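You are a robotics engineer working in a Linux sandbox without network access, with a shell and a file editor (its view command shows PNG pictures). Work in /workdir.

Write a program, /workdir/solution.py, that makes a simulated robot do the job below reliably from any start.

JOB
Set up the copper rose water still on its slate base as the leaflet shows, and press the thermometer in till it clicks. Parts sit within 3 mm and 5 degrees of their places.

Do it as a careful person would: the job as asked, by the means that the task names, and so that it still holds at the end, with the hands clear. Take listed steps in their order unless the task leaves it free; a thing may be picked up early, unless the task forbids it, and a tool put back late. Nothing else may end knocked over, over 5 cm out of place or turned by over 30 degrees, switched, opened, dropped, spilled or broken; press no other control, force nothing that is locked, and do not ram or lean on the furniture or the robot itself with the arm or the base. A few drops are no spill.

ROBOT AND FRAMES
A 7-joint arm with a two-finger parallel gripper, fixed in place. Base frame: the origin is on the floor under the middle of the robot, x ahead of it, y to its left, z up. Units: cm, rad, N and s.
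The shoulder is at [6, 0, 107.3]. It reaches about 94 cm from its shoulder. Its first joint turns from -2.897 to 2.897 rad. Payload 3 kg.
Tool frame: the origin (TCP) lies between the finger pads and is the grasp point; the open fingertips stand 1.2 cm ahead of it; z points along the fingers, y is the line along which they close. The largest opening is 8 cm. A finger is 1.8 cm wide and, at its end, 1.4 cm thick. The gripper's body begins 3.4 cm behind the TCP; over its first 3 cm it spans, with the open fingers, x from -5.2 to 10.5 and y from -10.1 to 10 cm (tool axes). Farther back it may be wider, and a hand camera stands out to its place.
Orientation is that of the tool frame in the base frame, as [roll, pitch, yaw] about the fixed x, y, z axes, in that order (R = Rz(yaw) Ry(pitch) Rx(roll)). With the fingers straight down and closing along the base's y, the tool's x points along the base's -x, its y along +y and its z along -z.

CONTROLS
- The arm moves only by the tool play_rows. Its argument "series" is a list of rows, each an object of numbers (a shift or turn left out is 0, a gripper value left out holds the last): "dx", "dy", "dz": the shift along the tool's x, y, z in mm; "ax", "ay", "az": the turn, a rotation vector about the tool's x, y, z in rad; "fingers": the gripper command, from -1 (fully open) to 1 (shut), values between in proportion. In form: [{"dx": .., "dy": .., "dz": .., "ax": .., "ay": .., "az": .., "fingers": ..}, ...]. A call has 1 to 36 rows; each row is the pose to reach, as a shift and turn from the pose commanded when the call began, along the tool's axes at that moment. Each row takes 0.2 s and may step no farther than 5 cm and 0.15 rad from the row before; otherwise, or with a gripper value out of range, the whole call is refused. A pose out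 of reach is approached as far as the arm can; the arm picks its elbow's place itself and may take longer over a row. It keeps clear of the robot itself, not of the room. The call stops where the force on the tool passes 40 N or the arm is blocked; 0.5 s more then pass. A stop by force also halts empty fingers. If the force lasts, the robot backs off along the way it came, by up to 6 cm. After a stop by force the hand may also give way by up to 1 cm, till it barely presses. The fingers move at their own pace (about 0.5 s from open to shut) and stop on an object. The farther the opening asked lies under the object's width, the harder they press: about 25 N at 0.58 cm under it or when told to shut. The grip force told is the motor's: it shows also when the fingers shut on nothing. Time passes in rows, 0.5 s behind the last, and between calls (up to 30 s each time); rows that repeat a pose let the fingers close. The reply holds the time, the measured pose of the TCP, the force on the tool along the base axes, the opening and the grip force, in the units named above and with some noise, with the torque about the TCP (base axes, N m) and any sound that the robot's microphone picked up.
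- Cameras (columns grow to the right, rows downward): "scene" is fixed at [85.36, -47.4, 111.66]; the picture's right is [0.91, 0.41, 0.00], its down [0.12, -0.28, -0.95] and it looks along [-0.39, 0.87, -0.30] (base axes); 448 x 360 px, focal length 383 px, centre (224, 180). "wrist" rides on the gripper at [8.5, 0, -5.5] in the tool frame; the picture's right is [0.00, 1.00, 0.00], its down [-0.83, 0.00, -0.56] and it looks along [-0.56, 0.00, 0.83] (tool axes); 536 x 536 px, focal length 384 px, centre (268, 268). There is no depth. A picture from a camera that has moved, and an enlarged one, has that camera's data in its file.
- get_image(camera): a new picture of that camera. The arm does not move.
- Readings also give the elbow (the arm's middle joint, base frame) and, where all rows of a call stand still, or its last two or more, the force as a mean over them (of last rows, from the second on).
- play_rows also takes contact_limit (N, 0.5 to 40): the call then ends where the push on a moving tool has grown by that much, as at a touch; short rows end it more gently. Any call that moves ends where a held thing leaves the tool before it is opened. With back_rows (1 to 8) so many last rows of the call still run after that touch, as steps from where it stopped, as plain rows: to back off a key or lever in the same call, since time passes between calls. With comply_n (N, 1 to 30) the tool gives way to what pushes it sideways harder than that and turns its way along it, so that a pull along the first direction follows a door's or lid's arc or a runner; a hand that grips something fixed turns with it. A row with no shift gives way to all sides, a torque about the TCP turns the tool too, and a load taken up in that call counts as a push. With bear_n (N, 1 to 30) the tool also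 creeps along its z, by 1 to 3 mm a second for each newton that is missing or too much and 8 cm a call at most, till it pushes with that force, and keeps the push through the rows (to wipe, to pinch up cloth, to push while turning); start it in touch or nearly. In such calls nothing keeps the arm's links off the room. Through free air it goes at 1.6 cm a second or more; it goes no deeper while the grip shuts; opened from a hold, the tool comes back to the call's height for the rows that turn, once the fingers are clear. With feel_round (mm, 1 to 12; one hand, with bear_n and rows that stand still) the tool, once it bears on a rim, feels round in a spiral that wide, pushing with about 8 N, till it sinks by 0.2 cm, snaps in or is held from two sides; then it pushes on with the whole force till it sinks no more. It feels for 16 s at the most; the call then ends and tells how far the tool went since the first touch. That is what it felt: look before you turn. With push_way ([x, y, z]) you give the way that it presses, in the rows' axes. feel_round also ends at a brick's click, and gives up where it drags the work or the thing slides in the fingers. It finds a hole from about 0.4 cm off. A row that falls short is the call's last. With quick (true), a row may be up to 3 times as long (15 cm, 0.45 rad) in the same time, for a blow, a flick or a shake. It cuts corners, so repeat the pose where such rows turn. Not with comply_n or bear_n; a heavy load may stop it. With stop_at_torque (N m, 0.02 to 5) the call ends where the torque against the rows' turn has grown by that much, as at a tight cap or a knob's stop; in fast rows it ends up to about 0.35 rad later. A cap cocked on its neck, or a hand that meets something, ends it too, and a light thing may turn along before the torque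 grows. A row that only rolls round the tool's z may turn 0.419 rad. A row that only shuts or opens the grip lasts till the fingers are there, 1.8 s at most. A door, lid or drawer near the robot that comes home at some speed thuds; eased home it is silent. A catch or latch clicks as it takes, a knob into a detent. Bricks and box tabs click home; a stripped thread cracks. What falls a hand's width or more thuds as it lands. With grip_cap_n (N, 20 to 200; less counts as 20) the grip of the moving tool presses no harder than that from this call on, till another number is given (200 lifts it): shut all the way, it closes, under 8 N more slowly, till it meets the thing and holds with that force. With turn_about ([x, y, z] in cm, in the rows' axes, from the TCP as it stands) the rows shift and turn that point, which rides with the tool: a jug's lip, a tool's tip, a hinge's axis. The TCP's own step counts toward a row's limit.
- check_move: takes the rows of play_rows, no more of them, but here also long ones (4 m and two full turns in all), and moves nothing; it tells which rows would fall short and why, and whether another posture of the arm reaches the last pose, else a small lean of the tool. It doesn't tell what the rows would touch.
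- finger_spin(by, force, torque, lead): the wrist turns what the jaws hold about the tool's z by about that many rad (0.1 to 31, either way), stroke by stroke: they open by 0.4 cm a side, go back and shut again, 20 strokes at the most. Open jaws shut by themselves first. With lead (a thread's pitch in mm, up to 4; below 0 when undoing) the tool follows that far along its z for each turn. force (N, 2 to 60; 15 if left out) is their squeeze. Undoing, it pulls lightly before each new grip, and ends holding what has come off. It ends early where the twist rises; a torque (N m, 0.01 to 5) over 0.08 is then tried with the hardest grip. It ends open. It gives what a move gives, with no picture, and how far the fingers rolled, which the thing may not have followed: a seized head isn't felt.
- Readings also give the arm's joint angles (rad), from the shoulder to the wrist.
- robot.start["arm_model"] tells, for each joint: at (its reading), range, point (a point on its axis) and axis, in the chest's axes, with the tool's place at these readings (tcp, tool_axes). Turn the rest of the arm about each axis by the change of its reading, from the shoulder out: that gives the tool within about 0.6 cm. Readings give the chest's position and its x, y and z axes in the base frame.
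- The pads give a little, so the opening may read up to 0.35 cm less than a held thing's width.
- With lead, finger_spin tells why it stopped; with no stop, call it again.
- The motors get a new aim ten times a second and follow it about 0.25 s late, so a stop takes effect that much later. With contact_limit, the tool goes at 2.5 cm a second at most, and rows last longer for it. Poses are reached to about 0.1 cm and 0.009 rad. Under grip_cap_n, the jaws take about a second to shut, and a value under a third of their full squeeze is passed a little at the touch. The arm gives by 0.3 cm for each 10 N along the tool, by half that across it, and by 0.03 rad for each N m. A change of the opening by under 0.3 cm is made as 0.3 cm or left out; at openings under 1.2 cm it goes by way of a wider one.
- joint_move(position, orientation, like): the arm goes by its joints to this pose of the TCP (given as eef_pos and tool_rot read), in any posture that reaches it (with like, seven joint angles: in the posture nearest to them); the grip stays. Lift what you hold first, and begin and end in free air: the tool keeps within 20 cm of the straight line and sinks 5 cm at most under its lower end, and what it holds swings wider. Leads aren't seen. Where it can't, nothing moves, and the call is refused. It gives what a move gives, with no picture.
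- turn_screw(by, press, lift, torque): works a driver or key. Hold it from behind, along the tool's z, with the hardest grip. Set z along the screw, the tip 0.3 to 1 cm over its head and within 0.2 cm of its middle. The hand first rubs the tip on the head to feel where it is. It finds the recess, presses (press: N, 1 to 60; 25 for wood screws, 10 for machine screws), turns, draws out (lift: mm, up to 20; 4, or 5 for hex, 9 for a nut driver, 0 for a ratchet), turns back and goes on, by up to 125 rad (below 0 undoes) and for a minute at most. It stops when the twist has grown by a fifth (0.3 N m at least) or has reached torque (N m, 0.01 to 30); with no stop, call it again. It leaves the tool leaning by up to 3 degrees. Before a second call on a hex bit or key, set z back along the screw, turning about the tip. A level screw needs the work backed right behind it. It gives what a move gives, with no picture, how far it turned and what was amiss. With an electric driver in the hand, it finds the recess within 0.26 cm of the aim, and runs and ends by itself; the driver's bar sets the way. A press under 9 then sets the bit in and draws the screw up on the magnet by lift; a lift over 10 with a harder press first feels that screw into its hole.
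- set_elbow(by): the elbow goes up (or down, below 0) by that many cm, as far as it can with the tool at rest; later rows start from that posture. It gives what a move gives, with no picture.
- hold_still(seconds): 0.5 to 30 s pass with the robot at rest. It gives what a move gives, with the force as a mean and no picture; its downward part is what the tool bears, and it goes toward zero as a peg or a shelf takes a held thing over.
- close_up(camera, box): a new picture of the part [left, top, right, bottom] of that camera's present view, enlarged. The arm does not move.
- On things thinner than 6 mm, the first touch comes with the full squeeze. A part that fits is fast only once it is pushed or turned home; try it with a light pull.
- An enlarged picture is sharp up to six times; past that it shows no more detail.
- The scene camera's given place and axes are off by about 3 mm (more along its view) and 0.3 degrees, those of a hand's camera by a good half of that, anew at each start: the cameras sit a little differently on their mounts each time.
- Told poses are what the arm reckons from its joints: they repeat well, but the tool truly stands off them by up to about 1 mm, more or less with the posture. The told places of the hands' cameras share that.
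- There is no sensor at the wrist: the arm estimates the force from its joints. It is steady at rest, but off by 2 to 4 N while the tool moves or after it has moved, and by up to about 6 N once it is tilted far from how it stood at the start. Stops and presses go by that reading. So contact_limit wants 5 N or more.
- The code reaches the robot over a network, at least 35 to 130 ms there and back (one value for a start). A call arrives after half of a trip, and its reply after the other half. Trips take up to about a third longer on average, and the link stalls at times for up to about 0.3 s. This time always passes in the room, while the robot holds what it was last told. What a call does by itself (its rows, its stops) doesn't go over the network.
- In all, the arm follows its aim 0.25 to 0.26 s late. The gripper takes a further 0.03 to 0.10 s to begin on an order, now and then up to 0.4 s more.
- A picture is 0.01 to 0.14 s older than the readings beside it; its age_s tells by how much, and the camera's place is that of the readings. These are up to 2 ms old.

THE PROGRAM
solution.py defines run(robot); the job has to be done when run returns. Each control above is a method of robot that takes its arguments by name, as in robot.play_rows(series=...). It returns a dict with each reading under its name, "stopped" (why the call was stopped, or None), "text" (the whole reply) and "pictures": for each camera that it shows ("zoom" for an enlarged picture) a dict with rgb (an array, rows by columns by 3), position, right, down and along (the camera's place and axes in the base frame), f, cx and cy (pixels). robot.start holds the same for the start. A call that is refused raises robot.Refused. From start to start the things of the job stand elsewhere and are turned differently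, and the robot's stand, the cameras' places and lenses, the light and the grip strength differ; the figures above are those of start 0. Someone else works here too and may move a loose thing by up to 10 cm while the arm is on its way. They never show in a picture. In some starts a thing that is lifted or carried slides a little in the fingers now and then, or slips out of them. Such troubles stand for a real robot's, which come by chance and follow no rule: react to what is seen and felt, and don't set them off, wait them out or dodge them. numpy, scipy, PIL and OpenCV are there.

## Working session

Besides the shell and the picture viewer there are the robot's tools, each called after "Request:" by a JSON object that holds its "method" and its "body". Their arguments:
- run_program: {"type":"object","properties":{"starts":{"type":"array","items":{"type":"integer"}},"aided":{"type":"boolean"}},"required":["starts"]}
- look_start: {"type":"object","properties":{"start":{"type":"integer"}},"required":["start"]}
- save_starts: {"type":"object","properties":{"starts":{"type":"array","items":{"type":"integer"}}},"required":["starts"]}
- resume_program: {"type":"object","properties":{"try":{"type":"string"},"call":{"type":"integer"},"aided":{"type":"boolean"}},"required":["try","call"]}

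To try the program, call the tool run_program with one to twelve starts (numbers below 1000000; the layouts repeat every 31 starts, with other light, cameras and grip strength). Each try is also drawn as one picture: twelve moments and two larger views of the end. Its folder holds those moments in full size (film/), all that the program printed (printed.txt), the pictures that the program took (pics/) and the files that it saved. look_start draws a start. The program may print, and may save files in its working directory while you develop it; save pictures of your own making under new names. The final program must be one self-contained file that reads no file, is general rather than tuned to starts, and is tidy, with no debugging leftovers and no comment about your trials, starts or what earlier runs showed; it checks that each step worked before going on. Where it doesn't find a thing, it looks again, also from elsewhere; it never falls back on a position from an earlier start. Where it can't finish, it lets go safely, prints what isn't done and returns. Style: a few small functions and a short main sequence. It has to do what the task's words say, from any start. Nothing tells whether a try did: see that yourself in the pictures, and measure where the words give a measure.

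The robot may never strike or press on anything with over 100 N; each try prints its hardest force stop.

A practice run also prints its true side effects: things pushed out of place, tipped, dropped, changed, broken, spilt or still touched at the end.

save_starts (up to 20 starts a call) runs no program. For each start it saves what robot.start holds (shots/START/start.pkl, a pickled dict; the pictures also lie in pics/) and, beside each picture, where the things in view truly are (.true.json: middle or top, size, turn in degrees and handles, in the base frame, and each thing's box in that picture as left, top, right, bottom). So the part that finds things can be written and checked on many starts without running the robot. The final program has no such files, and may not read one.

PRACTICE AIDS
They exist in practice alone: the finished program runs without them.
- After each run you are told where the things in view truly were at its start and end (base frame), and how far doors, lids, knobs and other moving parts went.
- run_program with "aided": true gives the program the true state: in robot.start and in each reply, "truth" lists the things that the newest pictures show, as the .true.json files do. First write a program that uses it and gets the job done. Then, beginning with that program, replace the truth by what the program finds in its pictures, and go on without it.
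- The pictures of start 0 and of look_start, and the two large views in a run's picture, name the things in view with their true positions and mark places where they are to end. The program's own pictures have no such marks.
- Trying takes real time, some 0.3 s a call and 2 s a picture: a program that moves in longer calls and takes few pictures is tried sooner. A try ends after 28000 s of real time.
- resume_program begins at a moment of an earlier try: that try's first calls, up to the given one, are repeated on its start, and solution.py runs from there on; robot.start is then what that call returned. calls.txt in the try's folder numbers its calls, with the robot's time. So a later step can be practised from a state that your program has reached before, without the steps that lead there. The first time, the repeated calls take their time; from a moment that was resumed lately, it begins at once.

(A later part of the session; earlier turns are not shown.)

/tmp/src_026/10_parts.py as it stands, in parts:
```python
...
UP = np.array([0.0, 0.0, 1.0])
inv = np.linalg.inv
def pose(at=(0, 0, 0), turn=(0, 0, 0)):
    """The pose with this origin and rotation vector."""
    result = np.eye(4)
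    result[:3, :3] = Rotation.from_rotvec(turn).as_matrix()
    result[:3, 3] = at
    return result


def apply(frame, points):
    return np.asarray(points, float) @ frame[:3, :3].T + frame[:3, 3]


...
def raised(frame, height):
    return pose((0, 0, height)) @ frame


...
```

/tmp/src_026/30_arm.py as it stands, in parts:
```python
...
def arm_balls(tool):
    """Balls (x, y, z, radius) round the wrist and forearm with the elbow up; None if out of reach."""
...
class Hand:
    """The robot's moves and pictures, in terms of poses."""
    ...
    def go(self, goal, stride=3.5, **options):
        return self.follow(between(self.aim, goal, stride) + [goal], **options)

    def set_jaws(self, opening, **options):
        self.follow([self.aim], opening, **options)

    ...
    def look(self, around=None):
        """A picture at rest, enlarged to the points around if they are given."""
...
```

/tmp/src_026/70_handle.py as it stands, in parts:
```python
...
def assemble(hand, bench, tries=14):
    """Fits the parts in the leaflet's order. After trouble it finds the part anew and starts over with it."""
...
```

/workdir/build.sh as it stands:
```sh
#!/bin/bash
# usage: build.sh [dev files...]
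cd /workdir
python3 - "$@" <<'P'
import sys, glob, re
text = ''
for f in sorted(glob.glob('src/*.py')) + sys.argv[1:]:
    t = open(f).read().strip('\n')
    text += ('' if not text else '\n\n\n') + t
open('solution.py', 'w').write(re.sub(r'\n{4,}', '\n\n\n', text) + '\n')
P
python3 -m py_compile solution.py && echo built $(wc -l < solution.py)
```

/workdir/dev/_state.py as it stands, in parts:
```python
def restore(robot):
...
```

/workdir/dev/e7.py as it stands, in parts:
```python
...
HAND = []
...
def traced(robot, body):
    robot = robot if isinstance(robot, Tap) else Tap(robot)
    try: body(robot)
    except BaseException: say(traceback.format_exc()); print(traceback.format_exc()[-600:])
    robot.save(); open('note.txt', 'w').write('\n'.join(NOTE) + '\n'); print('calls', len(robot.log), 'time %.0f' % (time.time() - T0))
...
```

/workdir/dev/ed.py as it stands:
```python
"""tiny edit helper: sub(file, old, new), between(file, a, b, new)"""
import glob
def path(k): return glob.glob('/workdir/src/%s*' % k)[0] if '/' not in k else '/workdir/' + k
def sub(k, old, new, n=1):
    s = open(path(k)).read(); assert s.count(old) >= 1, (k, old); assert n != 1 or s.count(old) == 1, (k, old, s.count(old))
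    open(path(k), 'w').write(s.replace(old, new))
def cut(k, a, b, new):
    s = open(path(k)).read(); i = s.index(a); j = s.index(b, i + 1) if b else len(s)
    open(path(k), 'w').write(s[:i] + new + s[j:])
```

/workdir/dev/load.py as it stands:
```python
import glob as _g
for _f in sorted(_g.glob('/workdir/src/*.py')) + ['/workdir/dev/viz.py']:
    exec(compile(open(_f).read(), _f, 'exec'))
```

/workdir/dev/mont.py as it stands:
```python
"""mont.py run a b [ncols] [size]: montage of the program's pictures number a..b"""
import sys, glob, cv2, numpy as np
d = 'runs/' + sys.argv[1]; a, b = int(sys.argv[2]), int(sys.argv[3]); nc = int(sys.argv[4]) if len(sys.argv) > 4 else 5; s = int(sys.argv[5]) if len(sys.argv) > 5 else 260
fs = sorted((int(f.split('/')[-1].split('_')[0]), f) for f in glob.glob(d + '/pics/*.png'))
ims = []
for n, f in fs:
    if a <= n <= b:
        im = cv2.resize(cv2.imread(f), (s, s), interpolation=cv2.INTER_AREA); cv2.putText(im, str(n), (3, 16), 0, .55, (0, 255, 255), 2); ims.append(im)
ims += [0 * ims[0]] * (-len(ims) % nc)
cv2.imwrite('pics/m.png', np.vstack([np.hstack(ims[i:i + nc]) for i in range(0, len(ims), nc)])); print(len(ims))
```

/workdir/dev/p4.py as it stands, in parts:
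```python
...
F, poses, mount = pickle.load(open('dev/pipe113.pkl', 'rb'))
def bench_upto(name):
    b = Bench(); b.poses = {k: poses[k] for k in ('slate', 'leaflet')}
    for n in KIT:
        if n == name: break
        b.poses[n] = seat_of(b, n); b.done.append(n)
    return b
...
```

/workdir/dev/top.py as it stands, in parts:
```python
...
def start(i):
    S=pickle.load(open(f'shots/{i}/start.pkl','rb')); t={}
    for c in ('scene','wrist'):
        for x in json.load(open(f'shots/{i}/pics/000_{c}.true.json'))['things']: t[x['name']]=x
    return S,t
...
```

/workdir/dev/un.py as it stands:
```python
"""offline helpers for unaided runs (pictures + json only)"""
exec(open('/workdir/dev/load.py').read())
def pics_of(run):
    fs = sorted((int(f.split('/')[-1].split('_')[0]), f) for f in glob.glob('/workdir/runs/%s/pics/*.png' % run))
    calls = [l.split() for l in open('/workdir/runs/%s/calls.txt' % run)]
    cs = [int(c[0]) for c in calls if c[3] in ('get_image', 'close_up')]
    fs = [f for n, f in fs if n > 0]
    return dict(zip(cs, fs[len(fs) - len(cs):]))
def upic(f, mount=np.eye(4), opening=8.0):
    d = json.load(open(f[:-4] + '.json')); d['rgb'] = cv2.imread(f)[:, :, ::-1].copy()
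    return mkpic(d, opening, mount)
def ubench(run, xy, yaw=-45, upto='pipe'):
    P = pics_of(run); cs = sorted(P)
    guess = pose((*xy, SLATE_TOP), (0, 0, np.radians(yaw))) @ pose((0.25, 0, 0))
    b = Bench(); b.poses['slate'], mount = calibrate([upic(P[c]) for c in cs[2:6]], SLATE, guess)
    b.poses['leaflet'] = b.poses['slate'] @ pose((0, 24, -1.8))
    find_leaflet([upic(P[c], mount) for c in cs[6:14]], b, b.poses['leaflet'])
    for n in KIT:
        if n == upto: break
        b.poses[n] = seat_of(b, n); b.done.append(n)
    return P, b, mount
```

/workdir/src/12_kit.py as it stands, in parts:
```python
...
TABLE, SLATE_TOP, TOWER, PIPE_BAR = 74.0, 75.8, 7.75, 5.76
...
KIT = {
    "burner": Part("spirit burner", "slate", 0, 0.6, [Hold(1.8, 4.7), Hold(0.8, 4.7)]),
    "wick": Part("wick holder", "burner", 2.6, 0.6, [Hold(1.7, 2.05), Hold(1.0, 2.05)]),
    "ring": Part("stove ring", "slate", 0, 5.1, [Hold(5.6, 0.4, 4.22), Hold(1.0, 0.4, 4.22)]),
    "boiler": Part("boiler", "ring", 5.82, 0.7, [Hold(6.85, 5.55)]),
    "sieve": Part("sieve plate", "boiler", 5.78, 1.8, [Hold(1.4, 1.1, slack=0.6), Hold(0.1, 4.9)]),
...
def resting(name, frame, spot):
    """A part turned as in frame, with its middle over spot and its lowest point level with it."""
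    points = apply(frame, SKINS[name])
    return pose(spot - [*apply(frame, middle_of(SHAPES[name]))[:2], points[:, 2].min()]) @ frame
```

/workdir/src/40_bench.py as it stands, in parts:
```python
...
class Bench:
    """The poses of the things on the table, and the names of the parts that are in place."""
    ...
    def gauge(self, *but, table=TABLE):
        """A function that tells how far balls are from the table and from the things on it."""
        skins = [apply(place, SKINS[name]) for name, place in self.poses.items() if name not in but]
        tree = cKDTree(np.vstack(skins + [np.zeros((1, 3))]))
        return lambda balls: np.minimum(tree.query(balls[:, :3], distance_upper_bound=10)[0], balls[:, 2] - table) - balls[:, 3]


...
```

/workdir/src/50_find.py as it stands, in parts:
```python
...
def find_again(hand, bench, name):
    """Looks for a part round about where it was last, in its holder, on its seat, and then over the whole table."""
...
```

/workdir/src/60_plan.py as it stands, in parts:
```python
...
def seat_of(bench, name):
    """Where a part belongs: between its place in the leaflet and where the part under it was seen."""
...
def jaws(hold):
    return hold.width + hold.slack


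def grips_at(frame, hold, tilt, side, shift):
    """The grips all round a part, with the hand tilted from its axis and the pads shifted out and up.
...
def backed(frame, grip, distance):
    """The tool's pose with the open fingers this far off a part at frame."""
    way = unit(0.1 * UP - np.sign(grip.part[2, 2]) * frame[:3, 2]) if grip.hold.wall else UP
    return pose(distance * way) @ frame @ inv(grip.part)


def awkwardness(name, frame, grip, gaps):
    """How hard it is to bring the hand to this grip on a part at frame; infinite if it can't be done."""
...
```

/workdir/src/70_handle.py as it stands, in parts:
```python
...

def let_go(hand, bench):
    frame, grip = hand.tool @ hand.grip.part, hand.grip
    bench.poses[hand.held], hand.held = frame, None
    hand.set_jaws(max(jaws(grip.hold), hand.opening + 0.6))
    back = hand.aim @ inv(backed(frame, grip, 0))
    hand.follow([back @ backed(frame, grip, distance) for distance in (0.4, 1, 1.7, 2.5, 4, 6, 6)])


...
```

View /workdir/pics/m.png

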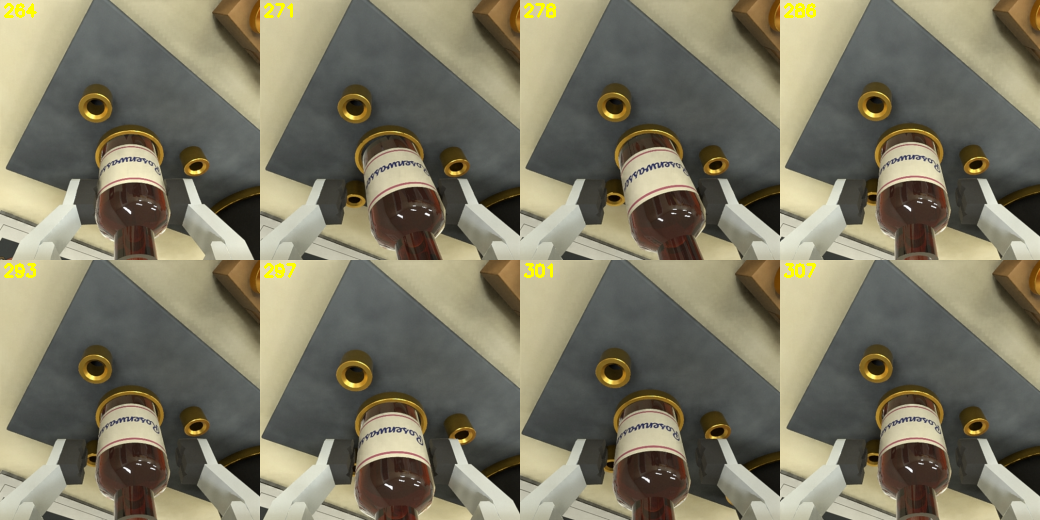

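```bash
cd /workdir && python3 - <<'E'
import sys; sys.path.insert(0,'dev')
from ed import *
sub('70', '''def let_go(hand, bench):
    frame, grip = hand.tool @ hand.grip.part, hand.grip
    bench.poses[hand.held], hand.held = frame, None
    hand.set_jaws(max(jaws(grip.hold), hand.opening + 0.6))
''', '''def wipe_off(hand):
    """Slides the barely open pads to and fro along a part, in case it clings to one of them."""
    tool, way = hand.aim, np.cross(hand.aim[:3, 1], UP)
    hand.set_jaws(hand.opening + 0.65)
    for distance in (0.8, -0.8, 0.8, 0):
        hand.go(pose(distance * way) @ tool, 0.3, contact_limit=20)


def let_go(hand, bench):
    name, frame, grip = hand.held, hand.tool @ hand.grip.part, hand.grip
    opening = max(jaws(grip.hold), hand.opening + 0.6)
    bench.poses[name], hand.held = frame, None
    if name == "bottle":
        wipe_off(hand)
    hand.set_jaws(opening)
''')
E
cat > dev/x5.py <<'E'
def body(robot):
    robot.start.setdefault("pictures", {}); robot.start["pictures"]["wrist"] = robot.get_image(camera="wrist")["pictures"]["wrist"]
    hand = Hand(robot); t0 = hand.tool
    hand.set_jaws(hand.opening + 0.65); way = np.cross(t0[:3, 1], UP)
    for d in (0.8, -0.8, 0.8, 0):
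        hand.go(pose(d * way) @ t0, 0.3, contact_limit=20); print(hand.reply['ft_force'], hand.reply['stopped']); hand.look()
    hand.set_jaws(5); hand.look(); hand.go(raised(t0, 5), 0.6); hand.look()
def run(robot): traced(robot, body)
E
./build.sh dev/log.py dev/e7.py dev/x5.py
```

```text
built 1461
```

Request:
{"method": "resume_program", "body": {"try": "026_start120", "call": 226}}

```text
start 120: the program ran to its end; ended at 476 s after 14 calls; force stops 0; side effects: none; picture: runs/030_start120/film.png
truly, at the start (base frame, cm): spirit burner middle [19.6, 28.7, 75.6], turned -102.0 degrees; wick holder middle [22.5, 34.5, 77.7], turned -45.0 degrees; stove ring middle [15.4, 57.2, 77.3], turned -43.0 degrees; copper boiler middle [25.4, 64.7, 77.8], turned -45.0 degrees; sieve plate middle [16.5, 44.8, 74.9], turned 144.0 degrees; copper column middle [23.4, 81.9, 77.1], turned -94.0 degrees; petal basket middle [9.1, 49.0, 76.8], turned 180.0 degrees; copper helmet middle [6.9, 63.6, 77.1], turned 143.0 degrees; rose water bottle middle [42.3, 16.1, 77.4], turned 16.0 degrees; steel funnel middle [32.2, 16.5, 76.0], turned -75.0 degrees; tripod middle [68.3, 26.1, 80.2], turned 13.0 degrees; cooler pot middle [53.2, 5.1, 77.9], turned 154.0 degrees; cooling coil middle [28.1, 24.3, 79.7], turned -78.0 degrees; cooler lid middle [60.2, 15.4, 75.1], turned 161.0 degrees; swan neck pipe middle [29.9, 35.6, 78.5], turned -45.0 degrees; dial thermometer middle [53.8, 24.8, 75.3], turned 115.0 degrees
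truly, at the end (base frame, cm): spirit burner middle [32.1, 48.3, 77.4], turned 5.0 degrees; stove ring middle [32.1, 48.3, 79.1], turned -58.0 degrees; copper boiler middle [32.1, 48.3, 85.4], turned -61.0 degrees; copper column middle [32.1, 48.3, 91.3], turned 130.0 degrees; copper helmet middle [32.1, 48.4, 96.5], turned -166.0 degrees; rose water bottle middle [43.0, 37.3, 79.2], turned 89.0 degrees; steel funnel middle [32.2, 16.5, 76.0], turned -75.0 degrees; tripod middle [68.3, 26.1, 80.2], turned 13.0 degrees; cooler pot middle [53.2, 5.1, 77.9], turned 154.0 degrees; cooling coil middle [28.1, 24.3, 79.7], turned -78.0 degrees; cooler lid middle [60.2, 15.4, 75.1], turned 161.0 degrees; swan neck pipe middle [29.9, 35.6, 78.5], turned -45.0 degrees; dial thermometer middle [53.8, 24.8, 75.3], turned 115.0 degrees; slate base middle [37.3, 43.0, 75.5], turned -45.0 degrees; leaflet middle [53.4, 67.1, 87.3], turned -56.0 degrees
[-2.5, -14.9, 4.2] None
[0.7, -0.6, 0.2] None
[-0.9, -8.7, 1.1] None
[-1.7, 1.0, 2.5] None
calls 14 time 24
```

```bash
cd /workdir && python3 dev/mont.py 030_start120 260 999 4 260; cat runs/026_start115/printed.txt; awk '{printf "%s:%s:%s ", $1, $2, substr($4,1,1)}' runs/026_start115/calls.txt | cut -c1-10 ; cat dev/x3.py dev/mkdrop.py
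```

```text
8
boiler: it slipped out of the fingers
column: it slipped out of the fingers
petal basket: it slipped out of the fingers
1:2.7:p 2:
def body(robot):
    hand, bench = Hand(robot), Bench(); HAND[:] = [hand]
    find_slate(hand, bench); survey(hand, bench); rng = np.random.default_rng(int(abs(hand.tool[0, 3]) * 1000)); out = []
    for name in ['tripod', 'bottle', 'basket', 'lid', 'pot', 'thermometer', 'wick', 'funnel', 'coil', 'pipe']:
        try:
            look_over(hand, bench, name); say(name, '#%d' % len(robot.log))
            if lean_of(bench.poses[name]) > 0.2: continue
            grip = choose_grip(bench, name, [raised(bench.poses[name], 5)], KIT[name].holds[:1])
            if grip is None: continue
            grasp(hand, bench, name, grip); h = rng.uniform(2, 9); first = bench.poses[name]
            hand.go(raised(hand.aim, h), 0.7)
            hand.held = None; hand.set_jaws(hand.opening + 0.5); hand.set_jaws(hand.opening); hand.go(within_reach(raised(hand.tool, 8)), 1)
            find_again(hand, bench, name); x = tr(hand, name)
            say(' RESULT', name, 'h%.1f' % h, 'moved %.1f' % np.linalg.norm((bench.poses[name] - first)[:2, 3]), err(hand, name, bench.poses[name]))
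            out.append((name, dict(bench.poses)))
        except Trouble as t:
            say(' FAILED', name, t); free_hand(hand, bench)
            if name not in bench.poses: bench.poses[name] = pose((0, 0, 0))
    pickle.dump(out, open('drops.pkl', 'wb'))
def run(robot): traced(robot, body)
"""mkdrop.py start:part,part ... -> dev/_drop.py, which lets these parts fall once in mid-carry (to practise recovery)"""
import sys, pickle
D = {}
for a in sys.argv[1:]:
    s, p = a.split(':'); S = pickle.load(open('/workdir/shots/%d/start.pkl' % (int(s) % 31), 'rb'))
    D[tuple(S['eef_pos'])] = p.split(',')
open('/workdir/dev/_drop.py', 'w').write('DROPS = %r\n' % D + '''
@wrap
def w_carry(f, hand, bench, seats, depth):
    k = min(DROPS, key=lambda k: np.abs(np.subtract(k, hand.robot.start['eef_pos'])).max())
    if np.abs(np.subtract(k, hand.robot.start['eef_pos'])).max() > 0.3 or hand.held not in DROPS[k]: return f(hand, bench, seats, depth)
    DROPS[k].remove(hand.held)
    seat = best_seat(hand.held, seats, hand.grip, bench.gauge(hand.held))[1]
    balls = np.vstack([hand_balls(hand.opening), np.insert(apply(hand.grip.part, SKINS[hand.held][::13]), 3, 0.3, 1)])
    way = route(hand.aim, raised(seat, depth + 2.5) @ inv(hand.grip.part), balls, bench.gauge(hand.held))
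    n = max(int(len(way) * np.random.uniform(.25, .75)), 2)
    steps = inv(hand.aim) @ np.array(way[:n][:36])
    rows = [dict(zip(("dx", "dy", "dz", "ax", "ay", "az"), map(float, [*(10 * s[:3, 3]), *turn_of(s)]))) for s in steps]
    rows[-1]['fingers'] = rows[-2]['fingers'] = -1.0
    hand.note(hand.robot.play_rows(series=rows)); hand.note(hand.robot.play_rows(series=[dict(fingers=1.0)] * 8))
    say(' DROP from', (hand.tool @ hand.grip.part)[:3, 3].round(1))
    raise Trouble('dropped on purpose')
''')
print(D)
```

View /workdir/pics/m.png

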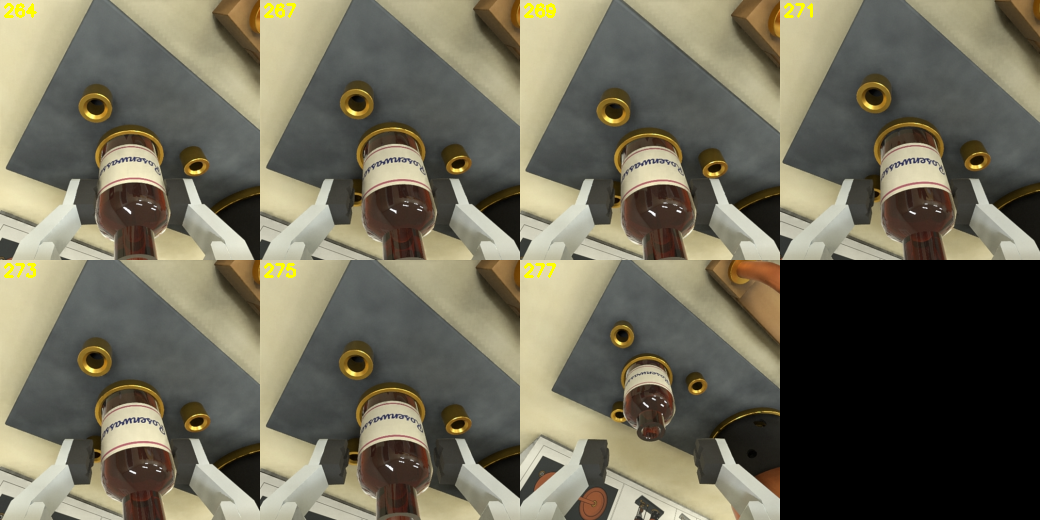

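```bash
cd /workdir && python3 - <<'E'
exec(open('/workdir/dev/un.py').read())
P = pics_of('026_start115'); calls = [l.split() for l in open('runs/026_start115/calls.txt')]
s = ''; t0 = 0
for c in calls[20:]:
    n = int(c[0]); k = {'play_rows': '', 'get_image': ' G%d ' % n, 'close_up': ' Z%d ' % n, 'set_elbow': 'e'}[c[3]]
    s += k or '%.1f,' % (float(c[1]) - t0); t0 = float(c[1])
print(s)
E
```

```text
 G21 3.0,e G24 2.3,e G27 2.8, G29 2.8, G31 2.5, G33 32.3, G35 5.3, Z37 1.4,1.8,1.3,2.0,1.3, Z43 4.0, Z45 2.1,2.1,1.0,1.9, Z50 2.7, G52 6.7, Z54 1.5,1.7,1.4,1.9,1.1, Z60 3.1, Z62 1.9,2.2,0.9,1.9, Z67 2.9, G69 7.1, Z71 1.5,1.9,1.7,1.9,1.4, Z77 3.0, Z79 2.0,3.4,2.9,0.9,2.0, Z85 2.6, G87 5.0, Z89 1.5,1.9,1.2,1.4,0.9,2.0,5.6, G97 3.7, G99 4.9, G101 3.2, G103 3.2,e G106 7.3, G108 2.1, G110 5.0, Z112 1.5,1.7,1.6,1.9,1.2, Z118 4.6, Z120 2.0,2.1,0.9,2.0, Z125 2.3, G127 7.0, Z129 1.5,1.9,0.9,2.0,1.1, Z135 3.3, Z137 2.0,1.1,2.9,1.0,1.9, Z143 2.9, G145 5.1, Z147 1.5,1.9,1.3,1.8,1.0,1.9,3.0, G155 3.6, G157 4.8, G159 3.2, G161 3.4, G163 7.3, G165 5.6, G167 5.1, Z169 1.5,1.9,1.2,1.9,1.4, Z175 3.7, Z177 2.0,0.9,3.2,0.9,2.0, Z183 3.5, G185 7.2, Z187 1.5,1.8,0.9,2.0,1.1,1.0,1.9,3.0, G196 3.6, G198 4.8, G200 3.4, G202 3.3, G204 6.5, G206 3.4, G208 7.1, Z210 1.5,2.0,1.1,2.0,1.3, Z216 4.1, Z218 2.0,3.2,2.9,1.3,2.0, Z224 3.6, G226 5.8, Z228 1.5,1.9,1.3,2.0,1.1, Z234 4.2, Z236 2.0,1.2,3.1,0.9,2.0, Z242 3.8, G244 5.9, Z246 1.5,1.9,1.2,1.9,1.4, Z252 3.0, Z254 2.1,2.9,0.9,2.0, Z259 3.8, G261 6.0, Z263 1.5,1.9,1.3,2.0,1.1, Z269 5.1, Z271 1.6,1.0,3.1,0.8,1.9, Z277 3.4, G279 6.2, Z281 1.6,1.8,1.6,1.9,1.4, Z287 3.9, Z289 2.1,6.1,3.0,0.9,2.0, Z295 2.9, G297 6.2, Z299 1.4,1.8,1.7,1.9,1.4, Z305 4.2, Z307 2.1,2.5,1.0,1.9, Z312 2.4, G314 6.2, Z316 1.5,1.7,1.3,2.0,1.3, Z322 3.3, Z324 1.9,5.8,2.9,1.0,1.9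, Z330 3.1, G332 6.2, Z334 1.5,1.7,1.6,1.9,1.1, Z340 3.8, Z342 2.0,2.1,3.0,0.9,2.0, Z348 2.1, G350 6.1, Z352 1.6,1.7,1.3,2.0,1.1, Z358 3.2, Z360 2.3,3.0,0.9,1.9, Z365 4.2, G367 6.2, Z369 1.4,1.8,1.3,1.9,1.2, Z375 4.8, Z377 1.3,1.8,2.2,17.1,1.0,2.1,2.1,1.0,0.9,0.9,1.0,1.9, Z390 1.6,
```

```bash
cd /workdir && cat > dev/ures.py <<'E'
"""ures.py run x y upto name:px,py,pz ...  -> dev/_state.py for an unaided run"""
exec(open('/workdir/dev/un.py').read())
import sys
P, b, mount = ubench(sys.argv[1], tuple(map(float, sys.argv[2:4])), upto=sys.argv[4])
for a in sys.argv[5:]:
    n, p = a.split(':'); b.poses[n] = pose(eval(p), (0, 0, -np.pi / 4))
open('dev/_state.py', 'w').write('''def restore(robot):
    robot.start.setdefault("pictures", {})
    if "wrist" not in robot.start["pictures"]: robot.start["pictures"]["wrist"] = robot.get_image(camera="wrist")["pictures"]["wrist"]
    hand, bench = Hand(robot), Bench()
    bench.poses = {k: np.array(v) for k, v in %r.items()}
    bench.done, hand.mount = %r, np.array(%r)
    HAND[:] = [hand]; hand.look()
    return hand, bench
''' % ({k: v.tolist() for k, v in b.poses.items()}, b.done, mount.tolist()))
E
cat > dev/x4.py <<'E'
def body(robot):
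    hand, bench = restore(robot)
    find_again(hand, bench, next(n for n in KIT if n not in bench.done))
    assemble(hand, bench, 6)
def run(robot): traced(robot, body)
E
python3 dev/ures.py 026_start113 47.9 39.5 pipe pipe:40.5,32,74.6 thermometer:77.9,8.3,74 && ./build.sh dev/log.py dev/e7.py dev/_state.py dev/x4.py
```

```text
built 1468
```

Request:
{"method": "resume_program", "body": {"try": "026_start113", "call": 296, "aided": true}}

```text
start 113: the program ran to its end; ended at 1634 s after 506 calls; force stops 0; side effects: none; picture: runs/031_start113/film.png
truly, at the start (base frame, cm): spirit burner middle [28.3, 53.9, 75.6], turned -175.0 degrees; wick holder middle [33.1, 31.0, 77.7], turned -45.0 degrees; stove ring middle [13.5, 66.6, 77.3], turned 61.0 degrees; copper boiler middle [33.1, 63.2, 77.8], turned -42.0 degrees; sieve plate middle [23.2, 35.5, 74.9], turned 129.0 degrees; copper column middle [23.0, 77.6, 77.1], turned 63.0 degrees; petal basket middle [18.5, 43.3, 76.8], turned 81.0 degrees; copper helmet middle [38.4, 81.8, 77.1], turned -152.0 degrees; rose water bottle middle [71.4, 12.3, 77.4], turned -139.0 degrees; steel funnel middle [28.5, 40.8, 76.0], turned -27.0 degrees; tripod middle [59.3, 2.6, 80.2], turned -47.0 degrees; cooler pot middle [59.4, 19.7, 77.9], turned -36.0 degrees; cooling coil middle [51.1, 12.8, 79.7], turned 76.0 degrees; cooler lid middle [76.1, 20.6, 75.1], turned 160.0 degrees; swan neck pipe middle [40.5, 32.0, 78.5], turned -45.0 degrees; dial thermometer middle [77.9, 8.3, 75.3], turned -21.0 degrees
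truly, at the end (base frame, cm): stove ring middle [42.6, 44.8, 79.1], turned 32.0 degrees; copper boiler middle [42.6, 44.9, 85.4], turned -56.0 degrees; copper column middle [42.6, 44.8, 91.3], turned 31.0 degrees; copper helmet middle [42.7, 44.8, 96.5], turned 73.0 degrees; rose water bottle middle [53.6, 33.9, 79.2], turned -65.0 degrees; steel funnel middle [53.6, 33.8, 83.1], turned 47.0 degrees; tripod middle [53.2, 33.9, 82.0], turned 75.0 degrees; cooler pot middle [53.6, 33.9, 91.1], turned -51.0 degrees; cooling coil middle [53.7, 33.9, 91.9], turned 90.0 degrees; cooler lid middle [53.7, 33.9, 95.5], turned 174.0 degrees; swan neck pipe middle [48.1, 39.3, 100.2], turned -45.0 degrees; dial thermometer middle [48.1, 39.3, 104.4], turned 25.0 degrees; slate base middle [47.9, 39.5, 75.5], turned -45.0 degrees; leaflet middle [63.8, 62.7, 87.3], turned -36.0 degrees
calls 506 time 1218
```

```bash
cd /workdir && cat runs/031_start113/note.txt
```

```text
 HUNT#14 pipe [40.5 32.1 74.6] 0.25 e[ 0.11  0.01 -0.14] t95/99.9 2s
 HUNT#22 pipe [40.5 32.  74. ] 0.25 e[ 0.12  0.06 -0.35] t95/98.5 2s
 HUNT#30 pipe [38.5 30.4 74. ] 0.31 e[ 0.03 -0.04 -0.1 ] t95/97.2 1s
 HUNT#38 pipe [44.7 31.3 74. ] 0.28 e[ 0.02  0.02 -0.2 ] t95/96.4 2s
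 HUNT#46 pipe [35.7 33.3 74. ] 0.29 e[ 0.02 -0.03 -0.07] t95/97.4 2s
 HUNT#54 pipe [32.2 40.4 74. ] 0.24 e[ 0.04  0.04 -0.02] t95/96.0 2s
 HUNT#63 pipe [48.1 39.3 96.4] -0.02 e[ 6.01  7.67 15.61] t95/83.0 2s
pipe #63 t690/448
 plan lean 97->0 none 1s
 plan lean 97->90 tilt 90 hold 3.3 pick 1.9 seat 0.3 3s
 ASIDE pipe
 see#67 0.42 d[ 0.1   0.01 -0.33] e[ 0.07  0.01 -0.25] t95/94.5
 grip#73 w0.97 d[ 0.03  0.01 -0.02][-0.01 -0.02 -0.02] e[-0.14  0.4   1.74] t98/95.5
 grip#75 w0.97 d[-0.    0.02  0.03][-0.   -0.02 -0.02] e[0.35 0.31 1.74] t93/91.0
 lower#77 h-0.05 
 HUNT#92 pipe [ 9.9 60.5 74. ] 0.40 e[ 0.06  0.03 -0.02] t91/90.9 1s
 HUNT#100 pipe [ 7.7 60.4 74. ] 0.39 e[ 0.06  0.02 -0.01] t91/90.5 2s
 HUNT#108 pipe [ 9.8 53.3 74. ] 0.37 e[ 0.06  0.03 -0.01] t91/91.3 1s
 HUNT#117 pipe [ 8.8 67.8 74. ] 0.42 e[ 0.04  0.02 -0.08] t91/91.1 1s
 HUNT#125 pipe [13.8 52.8 74. ] 0.38 e[0.07 0.04 0.01] t91/91.4 1s
 HUNT#134 pipe [40.5 32.1 74.6] 0.05 e[ 37.3  -26.2    8.56] t91/34.6 2s
 HUNT#142 pipe [48.1 39.3 96.4] 0.05 e[ 33.24 -17.51  15.93] t91/82.0 2s
pipe #142 t857/567
 plan lean 91->0 none 1s
 plan lean 91->90 tilt 50 hold 7.5 pick 1.9 seat 1.1 1s
 ASIDE pipe
 see#147 0.54 d[0.02 0.02 0.04] e[ 0.06  0.04 -0.02] t91/90.9
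 grip#153 w1.47 d[-0.03  0.01 -0.05][ 0. -0. -0.] e[ 0.04  0.01 -0.05] t91/90.7
 grip#155 w1.47 d[ 0.03  0.01 -0.  ][ 0.   -0.01  0.  ] e[ 0.08 -0.02 -0.08] t90/89.7
 lower#157 h0.11 touch
 HUNT#172 pipe [10.  60.7 74. ] 0.40 e[ 0.02 -0.03 -0.04] t91/91.0 1s
 HUNT#181 pipe [ 8.  61.1 74. ] 0.40 e[ 0.03 -0.02 -0.02] t91/91.0 1s
 HUNT#191 pipe [ 8.2 53.9 74. ] 0.40 e[ 0.04 -0.01 -0.03] t91/90.6 1s
 HUNT#200 pipe [11.4 68.  74. ] 0.41 e[ 0.   -0.02 -0.04] t91/91.1 1s
 HUNT#208 pipe [11.9 52.3 74. ] 0.40 e[ 0.03 -0.   -0.03] t91/90.6 1s
 HUNT#217 pipe [40.5 32.1 74.6] 0.06 e[ 40.1  -25.27   2.84] t91/155.6 2s
 HUNT#225 pipe [48.1 39.3 96.4] 0.05 e[ 33.2  -17.64  15.79] t91/85.8 2s
pipe #225 t1026/680
 plan lean 91->0 none 1s
 plan lean 91->90 tilt 50 hold 7.5 pick 1.7 seat 1.1 1s
 ASIDE pipe
 see#230 0.55 d[0.03 0.01 0.  ] e[ 0.03 -0.02  0.03] t91/90.1
 grip#236 w1.47 d[0.05 0.02 0.03][ 0.  0. -0.] e[0.12 0.03 0.03] t91/90.3
 grip#238 w1.47 d[-0.04 -0.02  0.03][0.01 0.   0.01] e[ 0.12 -0.05  0.01] t90/90.0
 lower#240 h0.10 touch
 HUNT#254 pipe [10.  60.6 74. ] 0.40 e[ 0.07  0.05 -0.05] t91/91.1 1s
 HUNT#262 pipe [ 8.  61.1 74. ] 0.40 e[ 0.08  0.03 -0.03] t91/90.8 1s
 HUNT#270 pipe [ 7.1 57.  74. ] 0.40 e[ 0.09  0.03 -0.02] t91/90.8 1s
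 HUNT#278 pipe [ 8.7 53.3 74. ] 0.39 e[ 0.08  0.04 -0.01] t91/91.0 1s
 HUNT#287 pipe [11.4 68.  74. ] 0.42 e[ 0.05  0.04 -0.03] t91/90.9 1s
 HUNT#296 pipe [40.5 32.1 74.6] -0.01 e[ 38.15 -26.09   1.62] t91/126.0 2s
 HUNT#304 pipe [48.1 39.3 96.4] -0.00 e[ 32.29 -17.64  16.75] t91/95.3 2s
pipe #304 t1193/787
 plan lean 91->0 none 1s
 plan lean 91->90 tilt 50 hold 3.4 pick 2.9 seat 2.1 1s
 ASIDE pipe
 see#309 0.54 d[0.03 0.02 0.06] e[0.08 0.06 0.  ] t91/91.3
 grip#315 w1.61 d[-0.02  0.01  0.01][ 0.   -0.01  0.  ] e[ 0.03 -0.03 -0.03] t91/90.6
 grip#317 w1.61 d[ 0.03 -0.04 -0.04][-0.    0.01 -0.  ] e[0.01 0.07 0.02] t90/90.3
 lower#319 h0.23 
 HUNT#334 pipe [10.  60.7 74. ] 0.41 e[ 0.02  0.03 -0.02] t91/90.6 2s
 HUNT#343 pipe [ 8.  61.1 74. ] 0.39 e[ 0.03  0.03 -0.04] t91/91.6 1s
 HUNT#352 pipe [ 8.6 65.2 74. ] 0.42 e[ 0.    0.03 -0.02] t91/90.9 1s
 HUNT#360 pipe [ 8.  53.7 74. ] 0.39 e[ 0.03  0.04 -0.03] t91/90.7 1s
 HUNT#368 pipe [11.4 68.  74. ] 0.41 e[ 0.    0.04 -0.07] t91/90.9 1s
 HUNT#377 pipe [40.5 32.1 74.6] 0.03 e[ 37.24 -25.41   8.82] t91/41.7 2s
 HUNT#385 pipe [48.1 39.3 96.4] -0.01 e[ 32.83 -17.55  15.62] t91/91.9 2s
pipe #385 t1363/893
 plan lean 91->0 none 1s
 plan lean 91->90 tilt 50 hold 7.5 pick 1.6 seat 1.1 1s
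 ASIDE pipe
 see#390 0.55 d[0.03 0.02 0.  ] e[ 0.03  0.05 -0.  ] t91/90.5
 grip#396 w1.47 d[-0.03  0.03 -0.01][-0. -0.  0.] e[ 0.   -0.02  0.03] t91/90.3
 grip#398 w1.47 d[0.07 0.01 0.01][ 0. -0.  0.] e[ 0.05 -0.01 -0.04] t90/90.0
 lower#400 h0.14 
 HUNT#414 pipe [10.  60.6 74. ] 0.41 e[ 0.07  0.05 -0.02] t91/91.8 1s
 HUNT#422 pipe [ 8.  61.1 74. ] 0.40 e[ 0.05  0.05 -0.05] t91/91.2 1s
 HUNT#430 pipe [ 7.3 55.8 74. ] 0.40 e[ 0.07  0.04 -0.05] t91/90.8 1s
 HUNT#438 pipe [11.4 68.  74. ] 0.41 e[ 0.03  0.05 -0.05] t91/90.6 1s
 HUNT#446 pipe [10.  52.8 74. ] 0.41 e[0.06 0.04 0.  ] t91/90.7 1s
 HUNT#455 pipe [40.5 32.1 74.6] 0.03 e[ 39.   -26.02   0.82] t91/22.6 2s
 HUNT#463 pipe [48.1 39.3 96.4] -0.18 e[ 32.11 -20.61  17.34] t91/103.6 2s
pipe #463 t1528/1000
 plan lean 91->0 tilt 40 hold 7.5 pick 4.4 seat 1.5 0s
 see#468 0.54 d[0.03 0.02 0.05] e[0.06 0.06 0.01] t91/90.4
 grip#474 w1.47 d[-0.   -0.01  0.03][-0.  0. -0.] e[ 0.08  0.03 -0.1 ] t91/90.2
 grip#476 w1.47 d[0.08 0.01 0.04][0.   0.01 0.  ] e[ 0.05 -0.1  -0.11] t0/0.1
 lower#478 h-0.02 
 see#481 0.62 d[-0.02  0.03  0.01] e[ 0.01 -0.07  0.03] t0/0.2
thermometer #481 t1572/1034
 plan lean 0->0 tilt 0 hold 1.9 pick 0.0 seat 0.0 0s
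 see#486 0.72 d[-0.04 -0.05 -0.02] e[-0.03 -0.05  0.02] t0/0.5
 grip#492 w2.90 d[-0.03  0.   -0.03][ 0.01 -0.01  0.  ] e[ 0.04 -0.01  0.03] t0/0.2
 grip#494 w2.90 d[-0.01 -0.01  0.01][ 0.   -0.    0.01] e[ 0.01  0.05 -0.02] t0/0.2
 lower#497 h0.81 touch
 press [0.07 0.08 0.81] F1; {'b': 10, 'f': 3}[ 0.18 -0.07  0.39] F8; [ 0.12 -0.11  0.39] F7; {'b': 10}[ 0.1  -0.12  0.38] F9; {'b': 17}[ 0.17 -0.05 -0.05] F16 SNAP; [ 0.18 -0.05 -0.05] F9; [ 0.07 -0.05 -0.02] F7;
 see#506 0.74 d[ 0.02 -0.05 -0.01] e[ 0.04 -0.01 -0.07] t0/0.3
```

```bash
cd /workdir && cat > /tmp/a.py <<'E'
import sys; sys.argv = ['x']
exec(open('/workdir/dev/p4.py').read())
hold = KIT['pipe'].holds[0]
for xy in ((47.9, 39.5), (37.3, 50.1), (44.4, 50.1), (37.3, 42.9), (44.4, 35.9), (40.9, 46.5), (47.9, 46.5)):
    poses['slate'] = S = pose((*xy, SLATE_TOP), (0, 0, -np.pi / 4)); poses['leaflet'] = S @ pose((0, 24, -1.8))
    b = bench_upto('pipe'); seat = seat_of(b, 'pipe'); gaps = b.gauge('pipe'); row = []
    for side in (1, -1):
        fr = resting('pipe', pose(turn=(side * np.pi / 2, 0, 0)), apply(S, (-30, 0, -1.8)))
        for tilt in (30, 35, 40, 45, 50, 55):
            g = min(grips_at(fr, hold, np.radians(tilt), 0, (0.8, 0.35)), key=lambda g: (fr @ inv(g.part))[2, 2])
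            reach = ''.join('x' if arm_balls(backed(seat, g, d)) is None else '.' for d in (0, 3.5, 6, 9))
            row.append('%d:%.0f%s' % (tilt, awkwardness('pipe', seat, g, gaps), reach if 'x' in reach else ''))
        row.append('|')
    print(xy, *row)
E
python3 /tmp/a.py; python3 - <<'E'
import json, glob
s = set()
for f in glob.glob('/workdir/shots/*/pics/*scene*.true.json'):
    t = json.load(open(f)); t = t if isinstance(t, list) else t.get('things', t)
    for x in t:
        if 'slate' in x['name']: s.add((round(x['centre'][0]), round(x['centre'][1])))
print(sorted(s))
E
```

```text
(47.9, 39.5) 30:1 35:1 40:2 45:inf...x 50:inf.xxx 55:infxxxx | 30:0 35:1 40:1 45:1 50:1 55:infxx.. |
(37.3, 50.1) 30:1 35:1 40:inf...x 45:inf..xx 50:infxxxx 55:infxxxx | 30:0 35:1 40:1 45:infx... 50:infxx.. 55:infxxxx |
(44.4, 50.1) 30:inf...x 35:inf.xxx 40:infxxxx 45:infxxxx 50:infxxxx 55:infxxxx | 30:0 35:1 40:1 45:1 50:inf.x.. 55:infx.xx |
(37.3, 42.9) 30:1 35:1 40:1 45:2 50:2 55:2 | 30:0 35:1 40:1 45:infx... 50:infxx.. 55:infxxxx |
(44.4, 35.9) 30:1 35:1 40:2 45:2 50:2 55:2 | 30:0 35:1 40:1 45:1 50:1 55:infxx.. |
(40.9, 46.5) 30:1 35:1 40:1 45:inf...x 50:inf.xxx 55:infxxxx | 30:0 35:1 40:1 45:infx... 50:inf.x.. 55:infxx.x |
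(47.9, 46.5) 30:inf...x 35:inf.xxx 40:infxxxx 45:infxxxx 50:infxxxx 55:infxxxx | 30:0 35:1 40:1 45:1 50:inf.x.. 55:infx..x |
[]
```

```bash
cd /workdir && ls && ls runs | tail -8 && wc -l src/* && cat build.sh
```

```text
__pycache__
build.sh
dev
pics
runs
shots
solution.py
src
start0
026_start117
026_start120
026_start121
027_start120
028_start120
029_start120
030_start120
031_start113
   98 src/10_parts.py
   42 src/11_shapes.py
   86 src/12_kit.py
  275 src/20_vision.py
  149 src/30_arm.py
   94 src/40_bench.py
  228 src/50_find.py
  118 src/60_plan.py
  256 src/70_handle.py
 1346 total
#!/bin/bash
# usage: build.sh [dev files...]
cd /workdir
python3 - "$@" <<'P'
import sys, glob, re
text = ''
for f in sorted(glob.glob('src/*.py')) + sys.argv[1:]:
    t = open(f).read().strip('\n')
    text += ('' if not text else '\n\n\n') + t
open('solution.py', 'w').write(re.sub(r'\n{4,}', '\n\n\n', text) + '\n')
P
python3 -m py_compile solution.py && echo built $(wc -l < solution.py)
```

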